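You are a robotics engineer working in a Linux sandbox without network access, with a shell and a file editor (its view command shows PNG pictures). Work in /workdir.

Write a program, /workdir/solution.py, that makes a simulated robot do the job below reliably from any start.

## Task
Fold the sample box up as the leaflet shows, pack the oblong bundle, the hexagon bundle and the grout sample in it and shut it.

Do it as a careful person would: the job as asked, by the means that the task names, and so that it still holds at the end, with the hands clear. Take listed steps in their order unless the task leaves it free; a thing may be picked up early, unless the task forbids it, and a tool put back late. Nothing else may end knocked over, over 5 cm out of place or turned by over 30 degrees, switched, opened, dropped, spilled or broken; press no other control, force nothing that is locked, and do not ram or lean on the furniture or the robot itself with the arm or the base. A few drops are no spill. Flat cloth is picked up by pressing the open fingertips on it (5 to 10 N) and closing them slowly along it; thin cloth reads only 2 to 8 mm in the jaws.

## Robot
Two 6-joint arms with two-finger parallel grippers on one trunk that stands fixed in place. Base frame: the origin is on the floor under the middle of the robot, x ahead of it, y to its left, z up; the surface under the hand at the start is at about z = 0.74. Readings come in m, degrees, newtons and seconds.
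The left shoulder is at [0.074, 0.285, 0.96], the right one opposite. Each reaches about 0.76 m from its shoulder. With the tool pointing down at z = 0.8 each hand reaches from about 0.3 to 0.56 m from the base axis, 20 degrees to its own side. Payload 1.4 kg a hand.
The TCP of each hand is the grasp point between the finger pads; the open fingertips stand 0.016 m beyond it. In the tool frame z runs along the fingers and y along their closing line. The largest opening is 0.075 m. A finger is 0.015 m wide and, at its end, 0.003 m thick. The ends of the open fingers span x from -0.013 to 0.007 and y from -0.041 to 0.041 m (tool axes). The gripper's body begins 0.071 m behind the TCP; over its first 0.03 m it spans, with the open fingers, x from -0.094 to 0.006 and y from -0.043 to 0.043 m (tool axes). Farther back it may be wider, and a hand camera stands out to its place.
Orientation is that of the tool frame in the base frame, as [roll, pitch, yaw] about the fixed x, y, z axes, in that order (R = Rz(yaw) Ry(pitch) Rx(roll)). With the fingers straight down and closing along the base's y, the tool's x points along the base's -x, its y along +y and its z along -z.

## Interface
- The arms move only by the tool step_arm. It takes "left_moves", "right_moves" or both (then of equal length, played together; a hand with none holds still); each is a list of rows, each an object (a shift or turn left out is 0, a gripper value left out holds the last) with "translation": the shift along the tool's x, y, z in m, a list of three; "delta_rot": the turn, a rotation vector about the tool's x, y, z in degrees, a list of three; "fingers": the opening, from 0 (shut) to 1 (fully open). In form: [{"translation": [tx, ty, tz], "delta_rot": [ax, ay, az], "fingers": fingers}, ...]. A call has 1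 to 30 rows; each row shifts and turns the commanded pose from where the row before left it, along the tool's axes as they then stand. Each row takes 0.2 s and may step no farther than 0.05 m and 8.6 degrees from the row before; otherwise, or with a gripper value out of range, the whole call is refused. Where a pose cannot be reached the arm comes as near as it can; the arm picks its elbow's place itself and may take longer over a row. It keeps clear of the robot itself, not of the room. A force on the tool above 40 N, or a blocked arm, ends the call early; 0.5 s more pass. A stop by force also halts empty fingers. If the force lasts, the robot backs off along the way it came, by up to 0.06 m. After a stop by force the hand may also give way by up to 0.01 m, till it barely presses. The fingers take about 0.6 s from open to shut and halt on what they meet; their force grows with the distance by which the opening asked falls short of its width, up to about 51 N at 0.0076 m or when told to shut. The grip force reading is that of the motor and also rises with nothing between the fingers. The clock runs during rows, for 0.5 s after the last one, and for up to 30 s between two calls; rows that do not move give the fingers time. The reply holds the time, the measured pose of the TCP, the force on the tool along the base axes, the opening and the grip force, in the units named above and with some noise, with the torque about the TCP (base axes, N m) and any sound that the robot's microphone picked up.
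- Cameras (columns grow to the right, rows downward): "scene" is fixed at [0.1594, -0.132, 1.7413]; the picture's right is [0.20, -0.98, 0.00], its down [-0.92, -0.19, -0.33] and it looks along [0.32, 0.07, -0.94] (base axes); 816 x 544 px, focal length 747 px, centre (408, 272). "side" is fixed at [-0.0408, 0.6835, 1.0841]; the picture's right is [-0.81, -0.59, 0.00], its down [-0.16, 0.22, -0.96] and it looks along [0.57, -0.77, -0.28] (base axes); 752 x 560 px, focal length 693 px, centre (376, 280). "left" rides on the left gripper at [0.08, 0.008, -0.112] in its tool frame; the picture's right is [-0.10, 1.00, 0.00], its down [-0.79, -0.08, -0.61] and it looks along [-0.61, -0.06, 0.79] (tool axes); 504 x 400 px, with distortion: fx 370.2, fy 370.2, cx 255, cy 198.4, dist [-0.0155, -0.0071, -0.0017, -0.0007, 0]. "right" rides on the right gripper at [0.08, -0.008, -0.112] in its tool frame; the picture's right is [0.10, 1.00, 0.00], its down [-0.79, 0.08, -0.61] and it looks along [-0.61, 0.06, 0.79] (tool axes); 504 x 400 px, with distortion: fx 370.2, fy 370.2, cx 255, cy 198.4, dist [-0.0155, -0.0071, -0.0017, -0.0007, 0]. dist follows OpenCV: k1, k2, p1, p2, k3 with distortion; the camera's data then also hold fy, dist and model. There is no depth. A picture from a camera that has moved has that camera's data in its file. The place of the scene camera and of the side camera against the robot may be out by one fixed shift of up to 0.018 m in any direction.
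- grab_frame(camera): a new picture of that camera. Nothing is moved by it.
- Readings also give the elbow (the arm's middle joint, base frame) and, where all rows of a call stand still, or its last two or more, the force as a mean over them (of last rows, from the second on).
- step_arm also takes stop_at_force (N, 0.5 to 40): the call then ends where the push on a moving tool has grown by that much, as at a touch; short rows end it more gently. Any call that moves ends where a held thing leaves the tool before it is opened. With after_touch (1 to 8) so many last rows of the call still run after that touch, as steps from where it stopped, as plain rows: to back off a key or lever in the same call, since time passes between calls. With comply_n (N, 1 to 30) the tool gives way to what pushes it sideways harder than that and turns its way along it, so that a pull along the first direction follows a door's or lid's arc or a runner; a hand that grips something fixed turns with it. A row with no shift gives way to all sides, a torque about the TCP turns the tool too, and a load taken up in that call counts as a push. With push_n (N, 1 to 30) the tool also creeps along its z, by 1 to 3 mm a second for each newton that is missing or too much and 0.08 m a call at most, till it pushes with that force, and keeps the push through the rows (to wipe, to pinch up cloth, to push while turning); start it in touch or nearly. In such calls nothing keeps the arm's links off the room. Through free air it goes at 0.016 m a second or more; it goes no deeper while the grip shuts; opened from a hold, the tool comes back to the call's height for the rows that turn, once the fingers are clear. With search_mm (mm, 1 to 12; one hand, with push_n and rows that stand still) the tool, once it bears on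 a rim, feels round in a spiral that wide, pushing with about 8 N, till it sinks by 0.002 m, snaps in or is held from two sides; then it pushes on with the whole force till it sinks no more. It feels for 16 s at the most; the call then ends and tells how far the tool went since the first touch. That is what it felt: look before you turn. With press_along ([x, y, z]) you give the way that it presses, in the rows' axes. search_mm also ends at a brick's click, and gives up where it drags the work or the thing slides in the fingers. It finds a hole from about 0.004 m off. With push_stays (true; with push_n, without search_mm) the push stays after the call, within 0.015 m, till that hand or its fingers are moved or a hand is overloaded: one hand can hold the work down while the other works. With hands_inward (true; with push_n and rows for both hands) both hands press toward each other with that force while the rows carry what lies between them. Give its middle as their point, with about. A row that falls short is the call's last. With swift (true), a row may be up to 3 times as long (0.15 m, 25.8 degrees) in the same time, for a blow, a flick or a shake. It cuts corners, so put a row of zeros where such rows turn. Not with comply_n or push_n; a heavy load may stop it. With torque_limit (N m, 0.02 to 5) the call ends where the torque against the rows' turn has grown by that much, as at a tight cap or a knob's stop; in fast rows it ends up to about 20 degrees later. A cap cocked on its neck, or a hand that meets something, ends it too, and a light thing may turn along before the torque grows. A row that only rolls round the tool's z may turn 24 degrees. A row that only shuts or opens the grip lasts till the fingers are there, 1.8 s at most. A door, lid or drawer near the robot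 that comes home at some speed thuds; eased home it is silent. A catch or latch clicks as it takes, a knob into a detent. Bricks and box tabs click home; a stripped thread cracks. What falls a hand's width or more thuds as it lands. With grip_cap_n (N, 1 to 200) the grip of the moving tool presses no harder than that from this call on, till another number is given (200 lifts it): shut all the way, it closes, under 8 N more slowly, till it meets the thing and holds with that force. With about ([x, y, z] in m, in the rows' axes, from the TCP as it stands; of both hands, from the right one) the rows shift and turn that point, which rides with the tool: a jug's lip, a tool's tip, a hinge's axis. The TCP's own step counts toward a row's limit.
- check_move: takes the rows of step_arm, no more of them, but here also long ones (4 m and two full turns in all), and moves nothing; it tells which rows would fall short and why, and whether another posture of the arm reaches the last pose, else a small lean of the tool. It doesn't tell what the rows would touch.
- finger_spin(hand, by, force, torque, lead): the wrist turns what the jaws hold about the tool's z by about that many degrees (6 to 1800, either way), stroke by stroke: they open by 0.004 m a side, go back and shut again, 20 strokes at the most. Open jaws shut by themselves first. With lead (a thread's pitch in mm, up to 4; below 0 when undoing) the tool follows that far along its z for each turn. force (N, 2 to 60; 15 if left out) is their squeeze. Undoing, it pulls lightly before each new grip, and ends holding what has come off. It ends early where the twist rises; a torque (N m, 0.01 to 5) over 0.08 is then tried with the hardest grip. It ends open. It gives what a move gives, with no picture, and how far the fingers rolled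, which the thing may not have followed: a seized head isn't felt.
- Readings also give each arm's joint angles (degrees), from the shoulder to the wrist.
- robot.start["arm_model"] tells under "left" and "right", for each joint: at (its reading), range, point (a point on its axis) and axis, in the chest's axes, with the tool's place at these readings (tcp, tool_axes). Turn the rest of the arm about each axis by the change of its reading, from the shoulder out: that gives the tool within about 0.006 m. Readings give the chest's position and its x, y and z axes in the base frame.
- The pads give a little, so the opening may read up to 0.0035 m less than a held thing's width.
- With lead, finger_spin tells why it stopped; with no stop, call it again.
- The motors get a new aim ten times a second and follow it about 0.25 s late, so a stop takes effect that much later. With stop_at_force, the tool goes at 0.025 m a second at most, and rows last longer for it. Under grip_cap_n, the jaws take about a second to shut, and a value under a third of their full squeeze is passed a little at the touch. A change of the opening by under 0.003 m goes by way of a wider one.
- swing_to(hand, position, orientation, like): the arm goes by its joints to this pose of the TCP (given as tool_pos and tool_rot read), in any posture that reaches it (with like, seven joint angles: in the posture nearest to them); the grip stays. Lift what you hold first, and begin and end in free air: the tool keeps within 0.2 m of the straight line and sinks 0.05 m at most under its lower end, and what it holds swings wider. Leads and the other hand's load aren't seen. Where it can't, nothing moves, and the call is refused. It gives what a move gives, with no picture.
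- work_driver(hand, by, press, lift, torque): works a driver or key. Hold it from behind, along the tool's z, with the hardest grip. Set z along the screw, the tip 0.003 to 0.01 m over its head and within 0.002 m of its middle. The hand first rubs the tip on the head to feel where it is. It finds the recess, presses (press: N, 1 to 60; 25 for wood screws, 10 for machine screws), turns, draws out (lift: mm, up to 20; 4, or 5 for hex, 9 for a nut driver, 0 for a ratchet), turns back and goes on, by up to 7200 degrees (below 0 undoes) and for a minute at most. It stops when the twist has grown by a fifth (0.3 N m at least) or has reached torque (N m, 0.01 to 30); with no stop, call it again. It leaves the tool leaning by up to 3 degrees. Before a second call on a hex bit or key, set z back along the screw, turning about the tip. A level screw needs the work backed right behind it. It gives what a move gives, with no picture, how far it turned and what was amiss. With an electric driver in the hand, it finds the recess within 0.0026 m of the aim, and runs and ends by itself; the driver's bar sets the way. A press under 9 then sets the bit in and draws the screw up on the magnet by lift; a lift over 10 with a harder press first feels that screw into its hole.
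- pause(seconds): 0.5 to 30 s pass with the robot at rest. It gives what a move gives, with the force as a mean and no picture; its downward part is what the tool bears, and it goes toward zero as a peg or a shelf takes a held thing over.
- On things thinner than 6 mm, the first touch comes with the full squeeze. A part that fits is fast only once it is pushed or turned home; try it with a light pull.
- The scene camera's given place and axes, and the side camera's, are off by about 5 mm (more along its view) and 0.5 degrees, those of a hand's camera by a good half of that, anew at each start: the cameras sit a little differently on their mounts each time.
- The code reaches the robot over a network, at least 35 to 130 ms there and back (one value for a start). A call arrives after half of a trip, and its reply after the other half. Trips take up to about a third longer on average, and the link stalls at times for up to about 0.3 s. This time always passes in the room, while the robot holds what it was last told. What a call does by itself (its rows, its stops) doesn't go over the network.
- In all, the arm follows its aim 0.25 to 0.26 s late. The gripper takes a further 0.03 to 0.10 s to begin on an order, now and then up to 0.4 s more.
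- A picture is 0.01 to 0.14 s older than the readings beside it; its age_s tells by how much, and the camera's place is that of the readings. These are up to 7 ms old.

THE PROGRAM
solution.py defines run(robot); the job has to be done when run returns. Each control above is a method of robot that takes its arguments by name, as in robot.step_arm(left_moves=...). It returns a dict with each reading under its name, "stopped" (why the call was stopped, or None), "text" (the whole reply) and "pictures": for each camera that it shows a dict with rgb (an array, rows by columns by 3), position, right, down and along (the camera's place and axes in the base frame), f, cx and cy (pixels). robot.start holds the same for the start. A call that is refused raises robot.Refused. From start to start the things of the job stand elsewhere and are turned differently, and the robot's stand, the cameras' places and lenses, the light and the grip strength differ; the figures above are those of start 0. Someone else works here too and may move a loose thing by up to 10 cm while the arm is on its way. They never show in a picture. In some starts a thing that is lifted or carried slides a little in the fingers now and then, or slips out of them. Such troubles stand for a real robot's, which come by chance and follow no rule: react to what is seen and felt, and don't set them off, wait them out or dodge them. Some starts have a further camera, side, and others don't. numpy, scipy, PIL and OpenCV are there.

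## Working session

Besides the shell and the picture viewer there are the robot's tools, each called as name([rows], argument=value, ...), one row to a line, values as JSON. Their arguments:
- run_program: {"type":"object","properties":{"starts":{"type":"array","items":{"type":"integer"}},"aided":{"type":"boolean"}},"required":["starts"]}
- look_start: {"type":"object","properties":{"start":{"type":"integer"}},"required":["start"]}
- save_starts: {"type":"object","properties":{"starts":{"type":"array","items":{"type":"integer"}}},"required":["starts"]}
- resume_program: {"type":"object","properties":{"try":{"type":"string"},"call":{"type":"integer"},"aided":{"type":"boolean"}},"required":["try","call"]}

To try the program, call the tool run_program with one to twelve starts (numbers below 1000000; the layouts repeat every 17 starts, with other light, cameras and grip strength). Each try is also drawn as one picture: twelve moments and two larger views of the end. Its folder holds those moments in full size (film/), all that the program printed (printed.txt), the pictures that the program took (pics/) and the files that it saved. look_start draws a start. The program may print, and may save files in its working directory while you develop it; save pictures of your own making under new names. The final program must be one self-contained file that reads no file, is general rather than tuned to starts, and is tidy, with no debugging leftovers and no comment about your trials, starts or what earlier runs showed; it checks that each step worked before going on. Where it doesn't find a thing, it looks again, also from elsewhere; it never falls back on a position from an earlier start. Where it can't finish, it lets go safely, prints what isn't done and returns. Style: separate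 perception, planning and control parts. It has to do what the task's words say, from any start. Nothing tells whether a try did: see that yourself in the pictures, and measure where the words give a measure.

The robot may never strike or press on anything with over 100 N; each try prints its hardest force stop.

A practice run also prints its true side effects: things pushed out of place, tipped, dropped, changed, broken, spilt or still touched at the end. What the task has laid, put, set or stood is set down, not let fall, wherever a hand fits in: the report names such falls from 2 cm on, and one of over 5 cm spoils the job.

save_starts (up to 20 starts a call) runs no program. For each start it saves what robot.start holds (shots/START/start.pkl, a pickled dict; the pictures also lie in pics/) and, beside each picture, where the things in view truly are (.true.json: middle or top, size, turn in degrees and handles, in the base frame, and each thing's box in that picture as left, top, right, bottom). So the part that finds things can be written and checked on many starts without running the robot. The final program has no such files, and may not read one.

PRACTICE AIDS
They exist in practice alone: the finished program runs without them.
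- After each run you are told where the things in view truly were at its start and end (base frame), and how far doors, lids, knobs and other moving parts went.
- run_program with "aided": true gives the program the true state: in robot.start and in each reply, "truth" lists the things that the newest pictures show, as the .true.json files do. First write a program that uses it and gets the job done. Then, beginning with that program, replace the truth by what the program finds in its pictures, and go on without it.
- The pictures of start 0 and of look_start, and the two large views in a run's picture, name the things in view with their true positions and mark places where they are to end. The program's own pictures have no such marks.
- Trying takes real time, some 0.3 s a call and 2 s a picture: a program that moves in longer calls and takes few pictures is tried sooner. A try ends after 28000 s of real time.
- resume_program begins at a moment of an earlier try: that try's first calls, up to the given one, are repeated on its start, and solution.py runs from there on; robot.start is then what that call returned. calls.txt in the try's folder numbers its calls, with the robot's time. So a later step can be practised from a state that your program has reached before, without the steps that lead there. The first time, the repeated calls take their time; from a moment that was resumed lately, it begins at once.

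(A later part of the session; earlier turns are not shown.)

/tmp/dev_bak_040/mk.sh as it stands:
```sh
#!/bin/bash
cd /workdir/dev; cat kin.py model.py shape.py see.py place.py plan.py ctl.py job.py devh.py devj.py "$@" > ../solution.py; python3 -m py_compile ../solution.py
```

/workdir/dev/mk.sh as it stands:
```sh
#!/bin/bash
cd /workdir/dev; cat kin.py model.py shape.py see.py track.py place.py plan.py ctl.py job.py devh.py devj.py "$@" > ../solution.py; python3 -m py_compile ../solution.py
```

```bash
cd /workdir/dev; cat job.py
```

```text
# ----------------------------------------------------------------------------- the job

class Trouble(Exception):
    """A piece of work went wrong; the hands are to back off before anything else is tried."""


class Surprise(Trouble):
    """Before anything was touched, things turned out to be other than planned."""


class Failure(Exception):
    """The job can't be finished."""


def other(hand):
    return HANDS[hand == "left"]


class Job:
    def __init__(self, robot):
        self.rig = Rig(robot)
        self.belief, self.random = self.rig.belief, np.random.default_rng(1)
        self.eye = np.array(robot.start["pictures"]["scene"]["position"])
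        self.things, self.packed, self.loads, self.gripping = {}, {}, {}, set()
        self.table, self.leaflet, self.whim, self.amiss = None, None, 0, False

    def scene(self):
        box = self.belief.box()
        things = {**self.things, **{name: box @ frame for name, frame in self.packed.items()}}
        scene = Scene(self.belief.arms, self.eye, self.table, self.leaflet, things, box, self.belief.angles(), self.whim,
                      self.rig.bumps)
        return scene.but(loads=dict(self.loads))

    def ensure(self, what, done, act, creases=(), tries=5):
        """Do a piece of work on these creases until it is seen to be done, going another way after each try that failed."""
        self.rig.bumps = 0
        for self.whim in range(tries):
            try:
                if done():
                    return
                act()
            except Surprise as surprise:
                print("%s: %s" % (what, surprise))
                self.review()
            except Trouble as trouble:
                print("%s: %s" % (what, trouble))
                self.get_clear()
                self.belief.loosen("box", [8, 8, 2])
                for crease in {*self.belief.springy(), *creases}:
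                    self.belief.loosen(crease, 20 if crease in creases else 3)
                self.inspect()
        if not done():
            raise Failure(what)

    def get_clear(self):
        """Put down what is carried, let go of what is held, and take the hands up."""
        for hand in list(self.loads):
            self.set_down(hand)
        for hand in list(self.gripping):
            self.back_off(hand)
        for apart in (0, 0.03, 0.05, 0.05):
            stop = self.back_off(*HANDS, apart=apart)
            if self.rig.unsure and not stop:
                self.rig.regain()
            if not stop and not self.rig.unsure:
                break

    def set_down(self, hand):
        """Lower what a hand carries straight down till it stands, and let it go."""
        tool, load = self.rig.tool(hand), self.loads.pop(hand)
        balls = carried(tool[None], load)[0]
        down = raised(tool, TABLE - (balls[:, 2] - balls[:, 3]).min())
        self.rig.move(0.04, {"stop_at_force": 12}, **{hand: Step(down, -3 * Z)})
        self.back_off(hand)

    # -- looking

    def survey(self):
        """Find the cameras' true places, the blank, the table and the leaflet; with the hands aside, if need be."""
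        pictures = self.rig.robot.start["pictures"]
        for aside in (None, (0.27, 0.3, 1.05), (0.25, 0.42, 1.0)):
            if aside:
                self.rig.move(**{h: pose(aim(-Z, -X), aside * np.array([1, np.sign(BASES[h][1]), 1])) for h in HANDS})
            views = [self.view(camera, None if aside else pictures[camera]) for camera in ("scene", *HANDS)]
            if not aside:
                for view in views[1:]:
                    fit_fingers(self.belief, view, OPEN)
            share, box = find_blank(self.belief, views[0])
            self.belief.reset("box", stand_of(box) * [1000, 1000, 1], [15, 15, 2])
            borne = [fit_box(self.belief, view)[0] for view in views]
            self.report("survey %.2f %s" % (share, borne), 0, None, None)
            if share > 0.4 and borne[0] > 60:
                self.table, self.leaflet = find_site(self.belief, views)
                if self.leaflet is not None:
                    return
        raise Failure("finding the blank and the leaflet")

    def view(self, camera, picture=None):
        view, box = self.rig.view(camera, picture), self.belief.box()
        arms = [balls[0] for name, hand in self.rig.hands.items() for tool in [self.rig.tool(name)[None]]
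                for balls in (hand_balls(tool, hand.width), arm_balls(hand.arm.inverse(tool)[2]))]
        things = [carried((box @ frame)[None], thing_balls(name))[0] for name, frame in self.packed.items()]
        things += [carried(self.rig.tool(hand)[None], load)[0] for hand, load in self.loads.items()]
        things += [carried(frame[None], thing_balls(name))[0] for name, frame in self.things.items() if is_inside(box, frame)]
        view.leave_out(self.belief.camera(view), np.vstack(arms), np.vstack([np.zeros((0, 4)), *things]) + [0, 0, 0, 0.005])
        return view

    def look(self, *hands):
        """Bring the belief about the box up to date from these hands' cameras and the scene camera."""
        self.amiss = follow_box(self.belief, [self.view(camera) for camera in (*hands, "scene")])

    def review(self):
        if self.amiss or self.belief.unsure(5):
            self.inspect()

    def inspect(self):
        """Look at the box from afar with both hands' cameras, and from other sides while some of it stays unclear."""
        tried = []
        for _ in range(3):
            middles = np.array([corners.mean(0) for corners in self.belief.shape()])
            unsure = middles[EDGES.family(self.belief.unsure(5))]
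            target = apply(self.belief.box(), np.vstack([middles[:1], unsure if len(unsure) else middles]).mean(0))
            scene, goals, avoid = self.scene(), {}, None
            for hand in HANDS[::1 if target[1] > 0 else -1]:
                watch = plan_watch(scene, hand, self.belief.mount(hand), target, self.rig.tool(hand), avoid, tried)
                if watch is not None:
                    goals[hand], avoid = watch, scene.balls(hand, watch[None], OPEN)[0]
            tried += goals.values()
            try:
                self.travel(dict.fromkeys(goals, OPEN), **goals)
            except Trouble as trouble:
                print("looking at the box: %s" % trouble)
                self.get_clear()
            self.look(*HANDS)
            if not self.amiss and not self.belief.unsure(5):
                return
        for crease in self.belief.unsure(5):
            self.belief.reset(crease, self.belief.angle(crease), 4.9)

    def spot(self, view, name, around=None, reach=0.45, base=TABLE):
        """Find a thing in a view, near a place or anywhere; tells whether it was seen."""
        score, frame = find_thing(self.belief, view, name, np.array([0.5, -0.1, 0]) if around is None else around, reach, base)
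        others = [np.linalg.norm((frame - known)[:2, 3]) for k, known in self.things.items() if k != name]
        self.trace_thing(view, name, score, frame)
        if score < 0.68 or min(others, default=1) < 0.04 or self.scene().on_table(frame[:3, 3]) < -0.01:
            return False
        if name in self.things:
            turned = rotvec(frame[:3, :3] @ self.things[name][:3, :3].T)[2]
            frame[:3, :3] = turn(Z, 0 if name == "grout sample" else wrap(2 * turned) / 2) @ self.things[name][:3, :3]
        self.things[name] = frame
        return True

    def search(self, *names):
        """Look for things from above and, if need be, with a hand's camera from one place after another."""
        for target in (None, (0.45, -0.25), (0.35, -0.12), (0.58, -0.15), (0.4, -0.42), (0.55, 0.05), (0.35, 0.2)):
            missing = [name for name in names if name not in self.things and name not in self.packed]
            if not missing:
                return
            hand = "right" if target is None or target[1] < 0.1 else "left"
            if target is not None:
                balls = self.scene().balls(other(hand), self.rig.tool(other(hand))[None], OPEN)[0]
                watch = plan_watch(self.scene(), hand, self.belief.mount(hand), np.array([*target, TABLE]), self.rig.tool(hand), balls)
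                if watch is None:
                    continue
                self.travel({hand: OPEN}, **{hand: watch})
            for view in map(self.rig.view, (hand, "scene")):
                missing = [name for name in missing if not self.spot(view, name)]
        if missing:
            raise Trouble("the " + missing[0] + " is not to be seen")

    # -- moving

    def step(self, tool, force=NONE, width=None, at=(0, 0, TIP)):
        """A step given in the box frame."""
        box = self.belief.box()
        return Step(box @ tool, box[:3, :3] @ force, at, None if width is None else width / OPEN)

    def move(self, speed, options=None, **ways):
        stop = self.rig.move(speed, options, **ways)
        if stop:
            raise Trouble("a move was stopped: " + stop)

    def travel(self, widths, **goals):
        """Take the hands through free air to these poses in the base frame, with these openings."""
        for hand in set(goals) - set(self.loads):
            scene = self.scene()
            if min(scene.room(hand, scene.balls(hand, self.rig.tool(hand)[None], self.rig.hands[hand].width))) < 0.004:
                if self.back_off(hand, least=0.035):
                    raise Trouble("the hand is not free")
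        now = {h: self.rig.tool(h) for h in HANDS}
        opened = {h: max(widths.get(h, 0), self.rig.hands[h].width) for h in HANDS}
        ways = next((ways for ways in plan_travel(self.scene(), now, goals, opened, self.random) if not self.rig.objects_to(ways)), None)
        if ways is None:
            raise Trouble("no free way")
        self.move(0.22, **{h: [Step(T, fingers=widths[h] / OPEN if h in widths else None) for T in way]
                           for h, way in ways.items()})
        for hand in goals:
            self.rig.learn_friction(hand)

    def go_alone(self, option, width, target):
        """One hand goes to where its work begins; the other gets out of the way and watches."""
        idle, box = other(option.hand), self.belief.box()
        watch = plan_watch(self.scene(), idle, self.belief.mount(idle), apply(box, target), self.rig.tool(idle), option.sweeps)
        if watch is None:
            raise Trouble("no place for the idle hand")
        self.travel({option.hand: width, idle: OPEN}, **{option.hand: box @ option.keys[0], idle: watch})
        self.confirm(idle, option.hand)

    def confirm(self, *hands):
        """Look again before touching the box: the plan holds only if it still stands about as it did."""
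        stand, shape = stand_of(self.belief.box()), np.vstack(self.belief.shape())
        self.look(*hands)
        if np.linalg.norm((stand_of(self.belief.box()) - stand) * [1, 1, 0.002]) > 0.025:
            raise Surprise("the box is not where it was")
        if np.linalg.norm(np.vstack(self.belief.shape()) - shape, axis=1).max() > 0.016:
            raise Surprise("the box is not bent as it seemed")

    def expect(self, angles, spread):
        for crease, angle in angles.items():
            self.belief.reset(crease, angle, spread)

    def back_off(self, *hands, least=0.025, apart=0.0):
        """Ease off and rise, straight up or so far away from the other hand."""
        ways, tools = {}, {hand: self.rig.tool(hand) for hand in HANDS}
        up = max(least, *(TABLE + HOVER - apply(tools[hand], [0, 0, TIP])[2] for hand in hands))
        for hand in hands:
            away = unit((apply(tools[hand], -0.1 * Z) - apply(tools[other(hand)], -0.1 * Z)) * [1, 1, 0] + 0.2 * BASES[hand] * Y)
            eased = Step(tools[hand], fingers=min(self.rig.hands[hand].width / OPEN + 0.3, 1) if hand in self.gripping else None)
            ways[hand] = [eased] * 3 + [Step(shifted(tools[hand], up * Z * (tools[hand][2, 3] < 1.05) + apart * away))]
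        self.gripping -= set(hands)
        return self.rig.move(0.12, {"grip_cap_n": 200}, **ways)

    # -- folding

    def lift(self, crease):
        """Stand across the crease, nip the flat panel's cut edge and roll it up, so that a finger fits under it."""
        fold, (cost, option) = FOLDS[crease], plan_lift(self.scene(), crease)
        self.report("lift " + crease, cost, option, None)
        if option is None:
            raise Trouble("no way to lift the " + crease)
        hand, level = option.hand, turn(np.cross(fold.outward, Z), 3) @ option.keys[1][:3, :3]
        inner = np.array([0, -np.sign(level[:, 1] @ fold.outward) * OPEN / 2, TIP])

        def stand(roll, width, press=0.0, up=0.0, asked=None, spread=0.0):
            tool = straddling(level, fold.outward, option.made_of + up * Z, roll, width)
            return self.step(tool, -press * Z, asked, inner * [1, width / OPEN * (1 - 2 * spread), 1])

        def nip(press):
            self.move(0.03, **{hand: [stand(-3, OPEN, up=-0.003), stand(-3, OPEN, press, spread=0.2)]})
            self.gripping.add(hand)
            self.move(0.03, {"grip_cap_n": 16}, **{hand: [stand(-3, 0.069, press, asked=0.048, spread=0.2)] * 6})
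            self.move(0.1, **{hand: [stand(fold.roll, 0.066, press)] * 3})
            self.check("rolled")
            caught = self.rig.hands[hand].width > 0.0495 and self.rig.hands[hand].squeeze > 2.5
            if caught:
                self.rig.wait(3)
            self.move(0.1, {"grip_cap_n": 200}, **{hand: [stand(fold.roll, 0.066, 10, asked=OPEN), stand(fold.roll, OPEN)]})
            self.gripping.discard(hand)
            return caught

        self.go_alone(option, OPEN, fold.edge)
        self.move(0.12, **{hand: stand(-3, OPEN, up=0.014)})
        self.look(hand)
        press = NIP_PRESS
        for nips in range(4):
            self.move(0.12, **{hand: stand(-3, OPEN, up=0.014)})
            self.rig.settle(hand)
            try:
                caught = nip(press)
            except Trouble as trouble:
                if "force" not in str(trouble):
                    raise
                caught, press = False, press - 4
            self.move(0.1, {"grip_cap_n": 200}, **{hand: stand(10, OPEN, up=0.035, asked=OPEN)})
            self.gripping.discard(hand)
            self.expect({"top": 4} if crease == "front" else {}, 2)
            self.expect({fold.panel: 9 + 7 * caught}, 11)
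            self.belief.loosen("box", [2, 2, 0.7])
            self.look(hand, other(hand))
            unsure = fold.panel in self.belief.unsure(5)
            if nips > 0 if unsure else not is_flat(self.belief.angles(), crease, 0.019 if crease == "front" else 0.013):
                break
        self.back_off(hand)
        self.review()

    def raise_edge(self, crease):
        self.arrange(crease, lambda scene: plan_lift(scene, crease)[0], 1.0)
        self.lift(crease)

    def take_hold(self, worker, holder, width=0.0, press=True):
        box = self.belief.box()
        self.travel({worker.hand: width, holder.hand: 0.0}, **{option.hand: box @ option.keys[0] for option in (worker, holder)})
< truncated lines 295-425 >
...."""
        self.arrange("lid", lambda scene: plan_lid_lift(scene)[0], 1.6)
        cost, worker, holder = plan_lid_lift(self.scene())
        self.report("lid lift", cost, worker, holder)
        if worker is None:
            raise Trouble("no way to lift the lid")
        self.take_hold(worker, holder, JAWS)
        (axes, spot), states = worker.made_of, lifting_states(self.belief.angles(), 9)
        self.shut_on(worker)
        steps = [self.step(pinching(axes, panel_frames(state)["flap"], spot), 1.2 * panel_frames(state)["lid"][:3, 2]) for state in states]
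        self.stroke(0.1, worker, holder, steps[1:])
        self.check("lifted")
        self.rig.wait(2)
        self.stroke(0.1, worker, holder, [Step(step.tool) for step in steps[-2:2:-1]])
        self.open_off(worker.hand)
        self.expect({"back": 18, "lid": 2, "flap": self.belief.angle("flap")}, 5.5)
        self.let_go(worker, holder)
        self.inspect()

    def raise_lid(self):
        """Push the lid up from behind till it stays standing."""
        self.arrange("shut", shutting_cost, 1.8)
        fold, (cost, worker) = FOLDS["back"], plan_raise(self.scene())
        self.report("raise", cost, worker, None)
        if worker is None:
            raise Trouble("no way to raise the lid")
        self.go_alone(worker, 0.0, 0.1 * Y)
        axes, place, now = worker.keys[1][None, :3, :3], np.array([worker.made_of]), self.belief.angles()
        at = lambda state, force=NONE: self.step(tool_poses(axes, fold.tips(axes, state, place, fold.depth))[0], force)
        steps = [at(state, fold.push(state, now["back"], 90)) for state in raising_states(now, 5)]
        self.come_beside(worker, None, steps[0], fold.berth(now)[0] * fold.outward)
        self.drive(worker, None, steps, X, 0.015, 12)
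        self.check("over")
        self.rig.wait(6)
        self.stroke(0.08, worker, None, [at({**now, "back": back, "lid": lid}) for back, lid in ((78, 33), (62, 24), (48, 12))])
        self.back_off(worker.hand, least=0.05)
        self.expect(RAISED, 7)
        self.belief.loosen("box", [4, 4, 1.5])
        self.inspect()

    def tuck(self):
        """Pull the lid over, tuck its flap in behind the front wall and press the lid home; the flap's spring keeps it shut."""
        self.arrange("shut", lambda scene: plan_tuck(scene)[0], 2.0)
        cost, worker, holder = plan_tuck(self.scene())
        self.report("tuck", cost, worker, holder)
        if worker is None:
            raise Trouble("no way to shut the lid")
        self.go_alone(worker, OPEN, 0.03 * Z)
        level, place = worker.made_of
        stages, rear = tuck_stations(level[None], np.array([place]), self.belief.angles()), np.sign(level[1, 1])

        def steps(stations, finger):
            return [self.step(tools[0], force, width, (0, finger * width / 2, TIP)) for tools, width, force, _ in stations]

        pull = steps(stages[0], rear)
        self.stroke(0.08, worker, None, [Step(shifted(pull[0].tool, self.belief.box()[:3, :3] @ [0, 0.006, up])) for up in (0.04, 0)])
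        self.drive(worker, None, pull, X, 0.015, 10)
        self.expect({name: stages[0][-1][3][name] for name in LOWERED}, 3)
        self.belief.loosen("box", [3, 3, 1])
        self.check("over")
        self.travel({holder.hand: 0.0}, **{holder.hand: self.belief.box() @ holder.keys[0]})
        self.look(holder.hand, worker.hand)
        self.move(0.1, **{holder.hand: self.step(holder.keys[1])})
        self.move(0.03, **{holder.hand: self.step(holder.keys[2])})
        if stages[1]:
            tuck = steps(stages[1], -rear)
            self.stroke(0.05, worker, holder, tuck[:1])
            self.drive(worker, holder, tuck, X, 0.007, 16)
            self.check("tucked")
        press = steps(stages[2], rear)
        self.stroke(0.04, worker, holder, press[:1])
        self.drive(worker, holder, press, X, 0.008, 14, -2 * Z)
        self.check("pressed")
        self.rig.wait(10)
        self.back_off(worker.hand, least=0.11)
        self.stroke(0.05, holder, None, [self.step(holder.keys[1])])
        self.back_off(holder.hand, least=0.09)
        self.expect({"back": 88, "lid": 92}, 6)
        self.expect({"flap": 87, "near wing": 93, "far wing": 93}, SURE)
        self.belief.loosen("box", [4, 4, 1.5])
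        self.inspect()

    def shut(self):
        if self.belief.angle("back") + self.belief.angle("lid") < 68:
            self.raise_lid()
        self.tuck()

    def arrange(self, work, cost_of, good):
        """Slide the box to where this piece of work can be done, unless it can be done where it stands."""
        for _ in range(2):
            stand = plan_stand(self.scene(), work, cost_of, good)
            if stand is None:
                return
            goal = standing(stand)[0]
            for _ in range(3):
                if self.slide(goal) == 1:
                    break
            good += 1.5

    def slide(self, far_goal):
        """Take the box by a standing wall and slide it toward this pose; tells what share of the way one grip served for."""
        for share in (1, 0.6, 0.35):
            goal = blend(self.belief.box(), far_goal, share)
            cost, option = plan_slide(self.scene(), goal)
            if option is not None:
                break
        else:
            raise Trouble("no way to slide the box")
        self.report("slide %s %s" % (stand_of(goal) * [100, 100, 1], share), cost, option, None)
        self.go_alone(option, JAWS, option.keys[1][:3, 3])
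        self.shut_on(option)
        box, hand = self.belief.box(), option.hand
        held = inv(box) @ self.rig.hands[hand].last.tool
        self.move(0.08, **{hand: [blend(box, goal, share) @ held for share in np.linspace(0, 1, 9)[1:]]})
        self.belief.get("box")[:] += [*(1000 * (goal - box)[:2, 3]), rotvec(goal[:3, :3] @ box[:3, :3].T)[2]]
        self.open_off(hand)
        self.belief.loosen("box", [5, 5, 2])
        self.look(hand, other(hand))
        self.review()
        return share

    def shut_on(self, option):
        """Come down over a standing panel with the jaws ajar and shut them on it."""
        hand, (above, around, held) = option.hand, option.keys[:3]
        self.move(0.08, **{hand: [self.step(above), self.step(around)]})
        self.rig.settle(hand, within=0.002)
        self.gripping.add(hand)
        self.move(0.05, {"grip_cap_n": 30}, **{hand: [self.step(around, width=self.rig.hands[hand].width)] + [self.step(held, width=0.0)] * 4})
        self.check("pinched")
        if self.rig.hands[hand].width < 0.001:
            raise Trouble("the card is not between the fingers")

    def open_off(self, hand, back=0.04):
        last = self.rig.hands[hand].last
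        opened = Step(last.tool, fingers=0.022 / OPEN)
        self.move(0.1, {"grip_cap_n": 200}, **{hand: [Step(last.tool), opened, opened, opened, Step(last.tool @ pose(p=-back * Z))]})
        self.gripping.discard(hand)

    def roll_front(self):
        """Press the inner wall over the ears, and nip it down against the front wall till its tabs click."""
        self.arrange("roll", lambda scene: plan_roll(scene)[0], 1.0)
        cost, worker, holder = plan_roll(self.scene())
        self.report("roll", cost, worker, holder)
        if worker is None:
            raise Trouble("no way to reach the front wall")
        level, place = worker.made_of
        stations = roll_stations(level[None], np.array([place]), self.belief.angles())
        self.take_hold(worker, holder, stations[0][1])
        steps = [self.step(tools[0], force, width, (0, np.sign(level[1, 1]) * width / 2, TIP))
                 for tools, width, force, _ in stations]
        self.come_beside(worker, holder, steps[0], -0.014 * Y)
        clicks = self.rig.clicks
        self.drive(worker, holder, steps[:-2], X, 0.009, 20)
        self.check("tucked")
        nipped = steps[-1].tool
        self.gripping.add(worker.hand)
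        self.stroke(0.06, worker, holder, [Step(nipped, -3 * Z, fingers=0.0105 / OPEN)] * 3)
        self.check("closed")
        ridge = bearing(level[None], np.array([place]))[0]
        self.stroke(0.06, worker, holder, [self.step(raised(ridge, 0.008), -2 * Z, at=RAIL)])
        for press in (19, 24, 24, 27, 24, 27):
            for load, width in ((press, 0.0105), (press, 0), (4, 0)):
                if self.rig.clicks < clicks + 2 and (load > 4 or self.rig.hands[worker.hand].width > 0.009):
                    self.stroke(0.04, worker, holder, [self.step(ridge, -load * Z, width, RAIL)] * 3, lax=True)
                    self.check("borne" if width else "squeezed")
        self.expect(*((LATCHED, 3) if self.rig.clicks > clicks else (dict(zip(CHAIN, (50, 33, 70))), 12)))
        self.stroke(0.08, worker, holder, [Step(self.rig.hands[worker.hand].last.tool, fingers=0.03 / OPEN)] * 3)
        self.gripping.discard(worker.hand)
        self.let_go(worker, holder)
        self.inspect()

    def lock_front(self):
        """With its tabs in their slots, the front wall holds its ears and the sides square."""
        square = {**LATCHED, "near": 90, "far": 90, "near front ear": 88, "far front ear": 88}
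        self.expect(square, 1)
        self.belief.locked.update(square)

    # -- the loose things

    def carry(self, name, plan):
        """Pick a thing up and set it down as planned."""
        cost, pick, put = plan
        self.report("carry " + name, cost, None, None)
        if pick is None:
            raise Trouble("no way to carry it")
        hand, planned, size = pick.hand, self.things[name], ITEMS[name][1]
        pick.sweeps = np.vstack([pick.balls, put.balls])
        self.go_alone(pick, OPEN, NONE)
        if not self.spot(self.rig.view(hand), name, planned[:3, 3], 0.06):
            del self.things[name]
            raise Surprise("it is not where it was")
        change = inv(planned) @ self.things[name]
        if np.linalg.norm(change[:2, 3]) > 0.022 or abs(rotvec(change[:3, :3])[2]) > 15:
            raise Surprise("it has been moved")
        tool = self.things.pop(name) @ pick.made_of
        self.move(0.12, **{hand: [drawn_back(tool), blend(drawn_back(tool), tool, 0.6)]})
        self.move(0.05, **{hand: tool})
        self.rig.settle(hand, within=0.002)
        self.gripping.add(hand)
        self.move(0.1, {"grip_cap_n": 200}, **{hand: [Step(tool, fingers=0.0)] * 5})
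        self.check("taken")
        self.feel_thing(hand, size)
        self.loads[hand] = carried(inv(pick.made_of)[None], thing_balls(name))[0]
        self.move(0.1, **{hand: drawn_back(tool)})
        self.feel_thing(hand, size)
        self.travel({}, **{hand: self.belief.box() @ put.keys[0]})
        self.feel_thing(hand, size)
        self.look(hand, other(hand))
        self.move(0.1, **{hand: self.step(put.keys[0])})
        self.rig.settle(hand, within=0.002)
        self.move(0.06, **{hand: self.step(raised(put.keys[2], 0.012))})
        self.rig.settle(hand, within=0.002)
        down = self.step(put.keys[2], -3 * Z)
        self.move(0.03, **{hand: [self.step(raised(put.keys[2], -0.002)), down]})
        self.check("put")
        ajar = Step(down.tool, fingers=(size + 0.01) / OPEN)
        self.move(0.08, **{hand: [ajar] * 4 + [self.step(raised(put.keys[2], HOVER))]})
        self.gripping.discard(hand)
        del self.loads[hand]
        self.things[name] = self.belief.box() @ put.made_of
        return hand

    def feel_thing(self, hand, size):
        if abs(self.rig.hands[hand].width - size + 0.001) > 0.0045:
            raise Trouble("it is not between the fingers")

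    def in_the_way(self, name):
        return np.linalg.norm(self.things[name][:2, 3] - WORK_MIDDLE) < 0.35

    def clear_room(self):
        """Move the things that lie where the box is to be folded."""
        parked = set()

        def park():
            self.search(*ITEMS)
            plans = {name: plan_parking(self.scene(), name) for name in ITEMS if name not in parked and self.in_the_way(name)}
            name = min(plans, key=lambda name: plans[name][0], default=None)
            if name is None or plans[name][1] is None:
                parked.update(ITEMS)
            else:
                self.carry(name, plans[name])
                parked.add(name)

        self.ensure("moving the samples aside", lambda: len(parked) == len(ITEMS), park, tries=9)

    def pack(self, name):
        self.search(name)
        plan = plan_packing(self.scene(), name)
        if plan[0] > 2.5:
            self.carry(name, plan_parking(self.scene(), name))
            self.arrange("pack", lambda scene: plan_packing(scene, name)[0], 1.5)
            plan = plan_packing(self.scene(), name)
        hand = self.carry(name, plan)
        put = self.things.pop(name)
        if not any(self.spot(self.rig.view(camera), name, put[:3, 3], 0.05, TABLE + CARD) for camera in (hand, "scene", other(hand))):
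            self.inspect()
            self.search(name)
        if is_inside(self.belief.box(), self.things[name]):
            self.packed[name] = inv(self.belief.box()) @ self.things.pop(name)

    # -- the whole job

    def do_all(self):
        angle, sides = self.belief.angle, ("near", "far")
        lid = ("back", "lid", "flap")
        self.survey()
        self.clear_room()
        for side in sorted(sides, key=lambda side: folding_cost(self.scene(), side, 162)):
            self.ensure("the %s side" % side, lambda: angle(side) > 81.5, lambda: self.fold(side, 162, 10, 18), FOLDS[side].family, 6)
        self.ensure("the front wall's edge", lambda: not is_flat(self.belief.angles(), "front"), lambda: self.raise_edge("front"), ["inner"])
        for ear in [side + end for end in (" front ear", " back ear") for side in sides]:
            self.ensure("the " + ear, lambda: angle(ear) > 72, lambda: self.turn_ear(ear), [ear])
        for ear in ("near front ear", "far front ear"):
            self.ensure("the " + ear, lambda: angle(ear) > 76, lambda: self.turn_ear(ear), [ear])
        self.ensure("the front wall", lambda: angle("front") > 24, lambda: self.fold("front", 72, 0), CHAIN)
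        self.ensure("the inner wall", lambda: sum(map(angle, CHAIN)) > 255, self.roll_front, CHAIN)
        self.lock_front()
        for wing in ("far wing", "near wing"):
            self.ensure("the " + wing, lambda: angle(wing) > 88, lambda: self.fold(wing, 162, 8, 14), [wing])
        self.ensure("the flap", lambda: angle("flap") > 46, lambda: self.fold("flap", 112, 5, 16), ["flap"])
        self.ensure("the back wall", lambda: angle("back") + 0.7 * angle("lid") > 11, self.lift_lid, lid)
        self.ensure("the back wall", lambda: angle("back") > 28, lambda: self.fold("back", 82, 8), lid)
        for name in ITEMS:
            self.ensure("packing the " + name, lambda: name in self.packed, lambda: self.pack(name), tries=6)
        self.ensure("shutting the lid", lambda: angle("back") + angle("lid") > 173, self.shut, lid)
```

```bash
cd /workdir/dev; sed -n 290,428p job.py
```

```text
        self.lift(crease)

    def take_hold(self, worker, holder, width=0.0, press=True):
        box = self.belief.box()
        self.travel({worker.hand: width, holder.hand: 0.0}, **{option.hand: box @ option.keys[0] for option in (worker, holder)})
        self.confirm(worker.hand, holder.hand)
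        down = holder.keys[1]
        self.move(0.12, **{holder.hand: self.step(raised(down, 0.012)), worker.hand: self.step(worker.keys[0])})
        self.move(0.04, **{holder.hand: [self.step(raised(down, -0.003)), self.step(down, -HOLD_PRESS * Z)] if press else
                           [self.step(down), self.step(holder.keys[2])]})

    def stroke(self, speed, worker, holder, steps, lax=False):
        """The worker goes through these steps, or with lax as far as it can; the holder bears most of their sideways push."""
        ways = {worker.hand: steps}
        if holder:
            held = self.rig.hands[holder.hand].last
            ways[holder.hand] = [Step(held.tool, step.force * [-0.75, -0.75, 0] + held.force[2] * Z) for step in steps]
        for _ in range(4):
            stop = self.rig.move(speed, **ways)
            if not stop or lax and "left the tool" not in stop:
                return
            if "left the tool" not in stop and "force on the tool" not in stop:
                break
            ways = {hand: way[-1:] for hand, way in ways.items()}
        raise Trouble("a move was stopped: " + stop)

    def drive(self, worker, holder, steps, along, stride=0.012, most=13.0, extra=NONE):
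        """Work along the steps stride by stride, adding to their force whatever keeps the hand on its way."""
        hand, along = worker.hand, self.belief.box()[:3, :3] @ along
        points = np.array([apply(step.tool, step.at) for step in steps])
        moves = np.diff(points, axis=0)
        way = np.r_[0, np.cumsum(np.linalg.norm(moves, axis=1) + 1e-5)]
        goal, off, stays = 0.0, 0.0, 0
        for _ in range(int(2.5 * way[-1] / stride) + 6):
            goal = min(goal + max(stride - 1.5 * max(off - 0.003, 0), 0.2 * stride), way[-1])
            i = min(np.searchsorted(way, goal, "right") - 1, len(moves) - 1)
            step = steps[i].toward(steps[i + 1], (goal - way[i]) / (way[i + 1] - way[i]))
            step.force = step.force + extra
            if np.linalg.norm(step.force) > most:
                if goal > 0.85 * way[-1]:
                    break
                raise Trouble("the card does not give")
            self.stroke(0.06, worker, holder, [step])
            miss = self.rig.miss(hand, step.at)
            miss -= along * np.clip(miss @ along, -0.01, 0.01)
            off, stays = np.linalg.norm(miss), stays + (goal == way[-1])
            self.trace(goal, way[-1], off, step, hand)
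            if stays and off < 0.002 + 0.001 * stays:
                break
            extra = extra + 0.7 * self.rig.hands[hand].force_for(miss * max(1 - 0.0015 / off, 0))
            aside = extra - unit(moves[i] + 1e-9) * (unit(moves[i] + 1e-9) @ extra)
            extra = extra - aside * max(1 - 2.5 / (np.linalg.norm(aside) + 1e-9), 0)
        return self.rig.hands[hand].last, extra

    def come_beside(self, worker, holder, first, away):
        """Bring the worker down a little away from its first step, gently where the table is near."""
        outside = shifted(first.tool, self.belief.box()[:3, :3] @ away)
        self.stroke(0.12, worker, holder, [Step(raised(outside, 0.014))])
        self.stroke(0.03, worker, holder, [Step(outside)])
        self.check("outside")
        self.stroke(0.05, worker, holder, [first])

    def sweep(self, fold, worker, holder, now, over, seconds, most):
        """Push the panel round to this angle, keep it there a while, and ease it back. Tells the angles it is left at."""
        axes, place, start = worker.keys[1][None, :3, :3], np.array([worker.made_of]), now[fold.crease]
        depth = min(fold.depth, fold.corner(now, 0.0)[2] - 0.001)
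        states = fold.states(now, over, int((over - start) / 9) + 2)
        steps = [self.step(tool_poses(axes, fold.tips(axes, state, place, depth))[0], fold.push(state, start, fold.ramp(axes)[0]))
                 for state in states]
        steps[0].force = self.belief.box()[:3, :3] @ (-2.0 * fold.outward - 0.5 * Z)
        self.come_beside(worker, holder, steps[0], fold.berth(now)[0] * fold.outward)
        last, _ = self.drive(worker, holder, steps, fold.along, most=most)
        self.check("over")
        if seconds:
            self.rig.wait(seconds)
        rest = max(start, 0.58 * over - 7)
        eased = [i for i in range(len(states) - 2, -1, -1) if states[i + 1][fold.crease] > rest - 7]
        self.stroke(0.08, worker, holder, [Step(steps[i].tool, unit(steps[i].force + 1e-9) * np.linalg.norm(last.force) *
                                                0.8 * (i - eased[-1]) / len(eased)) for i in eased])
        return {**now, fold.crease: rest}

    def let_go(self, worker, holder):
        if self.back_off(worker.hand) or self.back_off(holder.hand):
            self.back_off(*HANDS)
        self.belief.loosen("box", [3, 3, 1])

    def fold(self, crease, over, seconds, most=11.5):
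        fold = FOLDS[crease]
        self.arrange(crease, lambda scene: folding_cost(scene, crease, over), 2.0)
        for _ in range(2):
            if is_flat(self.belief.angles(), crease):
                self.lift(crease)
                self.whim += is_flat(self.belief.angles(), crease)
        now = self.belief.angles()
        if is_flat(now, crease):
            raise Trouble("its edge did not come up")
        cost, worker, holder = plan_fold(self.scene(), crease, fold.states(now, over, 5))
        self.report(crease, cost, worker, holder)
        if worker is None:
            raise Trouble("no way to reach the " + crease)
        self.take_hold(worker, holder)
        now = self.belief.angles()
        if fold.corner(now, 0.0)[2] < fold.depth + 0.004 and over > 90:
            now = self.sweep(fold, worker, holder, now, 62, 0, most)
        self.expect({crease: self.sweep(fold, worker, holder, now, over, seconds, most)[crease]}, 9)
        for name in fold.family[1:]:
            self.expect({name: -22 if "ear" in name else now[name]}, 14 if "ear" in name else 8 if name == "inner" else 3.5)
        self.let_go(worker, holder)
        self.inspect()

    def turn_ear(self, ear):
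        """Pinch an ear, turn it as far as the wrist goes, and leave its side upright."""
        self.arrange(ear, lambda scene: plan_ear(scene, ear)[0], 1.5)
        cost, worker, holder, lead, goal = plan_ear(self.scene(), ear)
        self.report(ear + " %d lead %d" % (goal, lead), cost, worker, holder)
        if worker is None:
            raise Trouble("no way to reach the " + ear)
        self.take_hold(worker, holder, ear_jaws(lead))
        (axes, spot), first = worker.made_of, self.belief.angle(ear) + lead
        self.shut_on(worker)
        held = lambda state, moment=0.0: self.step(pinching(axes, panel_frames(state)[ear], spot), moment * panel_frames(state)[ear][:3, 2])
        self.stroke(0.12, worker, holder, [held(state, 1.0) for state in ear_states(ear, first, goal, 12)[1:]])
        self.check("turned")
        self.rig.wait(7)
        rest = {ear: 0.6 * goal - 1, PANELS[ear][0]: 90}
        self.stroke(0.12, worker, holder, [held({**rest, ear: (goal + rest[ear]) / 2}), held(rest)])
        self.check("back")
        self.open_off(worker.hand)
        self.expect({ear: rest[ear]}, 4)
        self.belief.loosen(PANELS[ear][0], 2)
        self.let_go(worker, holder)
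        self.look(worker.hand, holder.hand)
        self.review()

    def lift_lid(self):
        """Pinch the flap and lift the lid by it, till the back wall's crease stays bent."""
        self.arrange("lid", lambda scene: plan_lid_lift(scene)[0], 1.6)
        cost, worker, holder = plan_lid_lift(self.scene())
        self.report("lid lift", cost, worker, holder)
```

```bash
cd /workdir/dev; cat devh.py devj.py lg.sh; sed -i 's/^    min=0$/    min=0.002/' fake.py; ./mk.sh; time python3 fake.py 9 > /tmp/dry/out.txt 2>&1; tail -5 /tmp/dry/out.txt | cut -c1-200
```

```text
import pickle, time, gzip
np.set_printoptions(precision=1,suppress=True,linewidth=200)
LOG=open('log.txt','w',buffering=1)
def print(*a): LOG.write(' '.join(map(str,a))+'\n')
TN={'front wall':'front','wall top':'top','inner wall':'inner','back wall':'back','lid flap':'flap','lid':'lid'}
for a,b in(('left','near'),('right','far')): TN.update({a+' side':b,a+' front ear':b+' front ear',a+' back ear':b+' back ear',a+' lid wing':b+' wing'})
CALLS=open('calls.pkl','wb')
class Spy:
    """dev wrapper: counts calls, keeps truth and a record"""
    def __init__(s,robot):
        s.robot=robot;s.start=robot.start;s.Refused=robot.Refused;s.n=0;s.T={};s.fresh={};s.r=robot.start;s.note(robot.start);s.rig=None;s.pics=0
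    def note(s,r):
        s.fresh={}
        for t in r.get('truth') or []:
            n=t['name'].replace('sample box ','');s.T[TN.get(n,n)]=t;s.fresh[TN.get(n,n)]=t
    def __getattr__(s,k):
        def f(**kw):
            r=getattr(s.robot,k)(**kw);s.n+=1
            if r.get('pictures'): s.note(r)
            if 'time_s' in r: s.r=r;pickle.dump((s.n,k,kw,{a:b for a,b in r.items() if a not in('pictures','text')}),CALLS);CALLS.flush()
            known=('time_s','tool_pos','tool_rot','force','torque','width','joint','elbow','chest','taken','stops so far','hardest press')
            extra=[l for l in r['text'].split('\n') if not any(k in l.split(':')[0] for k in known)]
            if k=='check_move' and 'fall short' not in r['text']: extra=[]
            if extra or r.get('stopped'): print('  >>',s.n,extra)
            return r
        return f
def status(rig,tag='',*hands):
    B=inv(rig.belief.box())
    for h in hands or HANDS:
        H=rig.hands[h]
        if H.last is None: continue
        print(f"{rig.robot.n} t={rig.robot.r['time_s']} {tag} {h[0]} tip",1000*apply(B@rig.tool(h),[0,0,TIP]),'miss',1000*B[:3,:3]@rig.miss(h),'dq',H.aimed-H.joints,'F',B[:3,:3]@H.force,'w %.1f'%(1000*H.width))
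def overlay(belief,view):
    im=view.rgb.copy();o=Outline(belief,view,belief.mean,~EDGES.family(()))
    for p,r in zip(o.pixels,o.rim): cv2.circle(im,tuple(np.round(p).astype(int).tolist()),0,(255,0,0) if r else (0,255,255),-1)
    return im
LAST=[]
def TRACE(*a): LAST[:]=a
short=lambda c:''.join(w[0] for w in c.split()) if ' ' in c else c
def record(rig,views,before,T):
    spy=rig.robot;b=rig.belief
    for v in views: cv2.imwrite(f'o{spy.n:04d}_{v.name}.jpg',overlay(b,v)[...,::-1],[cv2.IMWRITE_JPEG_QUALITY,92])
    pickle.dump(dict(views=[{**{k:x for k,x in v.__dict__.items() if k in('name','joints','rgb','given','f','centre','focal','dist','size')},'kind':np.int8(v.kind),'table':v.table,'cast':rig.casts[v.name]} for v in views],before=before,after=(b.mean,b.cov),truth=T,locked=set(b.locked),mounts=b.mounts),gzip.open(f'w{spy.n:04d}.pkl.gz','wb',1))
    t=T.get('sample box');box=''
    if t:
        e=b.get('box')-[*1000*np.array(t['centre'][:2]),t['yaw']];box='box %d %d %d'%tuple(np.round(e))+(' TILT %d'%t['tilt'] if t['tilt']>1 else '')
    ang=' '.join(f"{short(c)}={b.angle(c):.0f}"+(f"/{T[c]['now']:.0f}" if c in T else '')+('~%d'%b.spread(c)[0] if b.spread(c)>5 else '') for c in CREASES if before[1][b.part[c],b.part[c]]>2.9**2 or c in T and abs(T[c]['now']-b.angle(c))>(6 if c in b.locked else 4))
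    print(spy.n,'LOOK',''.join(v.name[0] for v in views),' '.join('%d-%d'%p for p in zip(*LAST[1])),('AMISS %.1f'%LAST[0] if LAST[0]>1 else '')+'*'*(LAST[2]-1),box,ang)

def say(o):
    if o is None: return '-'
    R=o.keys[1][:3,:3];return f"{o.hand[0]} c={o.cost:.2f} at={np.round(np.array(o.made_of[1] if isinstance(o.made_of,tuple) else o.made_of)*1000)} tilt={tilt_of(R):.0f} az={np.degrees(np.arctan2(-R[1,2],-R[0,2])):.0f} x={np.degrees(np.arctan2(R[1,0],R[0,0])):.0f}"
import os,glob
class Dev(Job):
    def __init__(s,robot):
        spy=Spy(robot);Job.__init__(s,spy);s.spy=spy;s.seen=[];s.T={}
    def view(s,*a):
        v=Job.view(s,*a);s.seen.append(v);s.T.update(s.spy.fresh);return v
    def look(s,*c):
        s.seen,s.T,before=[],{},(s.belief.mean.copy(),s.belief.cov.copy());Job.look(s,*c);record(s.rig,s.seen,before,s.T)
    def trace_thing(s,v,n,q,F):
        t=s.spy.fresh.get(n);print('  SPOT',v.name,n[0],'%.2f'%q,(1000*F[:2,3]).round(),t and ((1000*(F[:2,3]-t['centre'][:2])).round(),round(wrap(2*(rotvec(F[:3,:3])[2]-t['yaw']))/2)))
    quiet=('down','nipped','held','outside')
    def check(s,tag):
        if tag in s.quiet: return
        T={}
        if s.spy.start.get('truth') and tag in('tucked','closed','squeezed','pressed','over'):
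            for h in HANDS: s.rig.view(h);T.update(s.spy.fresh)
        print('  CHECK',s.spy.n,tag,' '.join(f"{short(k)}={t['now']:.0f}" for k,t in sorted(T.items()) if k in CREASES and abs(t['now']-s.belief.angle(k))>2),s.rig.clicks,*(f'{h[0]}: w={1000*s.rig.hands[h].width:.1f} miss={(1000*s.belief.box()[:3,:3].T@s.rig.miss(h)).round()}' for h in HANDS if s.rig.hands[h].last and s.rig.tool(h)[2,3]<TABLE+.1))
    watch=()
    def trace(s,goal,end,lag,step,h):
        if not s.watch: return
        R=s.belief.box()[:3,:3].T;n=s.spy.n;T={}
        for c in (h,other(h)):
            if all(k in T for k in s.watch): break
            s.rig.view(c);T.update(s.spy.fresh)
        I=lambda v:' '.join('%.0f'%x for x in v)
        print(f'   {n} {goal*1000:.0f}/{end*1000:.0f} at',I(1000*apply(inv(s.belief.box())@s.rig.tool(h),step.at)),'FF',R@step.force,'miss',I(1000*R@s.rig.miss(h,step.at)),'w%.0f'%(1000*s.rig.hands[h].width),'|',I(T.get(k,{}).get('now',np.nan) for k in s.watch))
    def report(s,c,cost,w,h): print('PLAN',s.spy.n,c,'%.2f'%cost,say(w),'|',say(h))
    def ensure(s,what,*a,**k):
        try: Job.ensure(s,what,*a,**k)
        finally: print('DONE',what,s.spy.n,'t=%d'%s.spy.r['time_s'],'cpu=%d'%time.process_time())
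def run(robot):
    j=Dev(robot)
    try: j.do_all()
    except Failure as e: print('FAILURE',e)
#!/bin/bash
# lg.sh run_start [width] : compact log
grep -v -e ' LOOK' -e "\['hardest press" /workdir/runs/$1/log.txt | sed "s/, 'hardest press[^']*'//; s/array//g; s/\.\([] ]\)/\1/g; s/  */ /g; s/\[ /[/g; s/ \]/]/g; s/ tilt=/ t/g; s/ az=/ a/g; s/ x=/ x/g; s/ at=/ /g; s/ c=/ /g; s/miss=//g; s/ CHECK//; s/PLAN/P/; s/hand out of reach, approached as far as the arm can/OOR/; s/; the commanded pose is now the measured one//; s/ (the readings are from after the stop)//; s/the force on the tool passed its limit/FORCE/" | cut -c1-${2:-130}
real	1m39.257s
user	2m7.652s
sys	0m1.223s
```

```bash
cd /workdir/dev; grep -e DONE -e FAIL -e ': ' /tmp/dry/log.txt | grep -v CHECK | cut -c1-120 | tail -40
```

```text
DONE moving the samples aside 28 t=37 cpu=6
DONE the near side 69 t=104 cpu=21
DONE the far side 116 t=181 cpu=34
DONE the front wall's edge 144 t=227 cpu=34
DONE the near front ear 157 t=261 cpu=42
DONE the far front ear 175 t=302 cpu=54
DONE the near back ear 194 t=348 cpu=68
DONE the far back ear 207 t=382 cpu=71
DONE the near front ear 207 t=382 cpu=71
DONE the far front ear 207 t=382 cpu=71
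DONE the front wall 231 t=407 cpu=75
DONE the inner wall 277 t=456 cpu=78
DONE the far wing 340 t=562 cpu=92
DONE the near wing 403 t=664 cpu=105
DONE the flap 456 t=743 cpu=112
DONE the back wall 470 t=773 cpu=115
DONE the back wall 506 t=818 cpu=121
DONE packing the oblong bundle 590 t=943 cpu=128
FAILURE packing the oblong bundle
```

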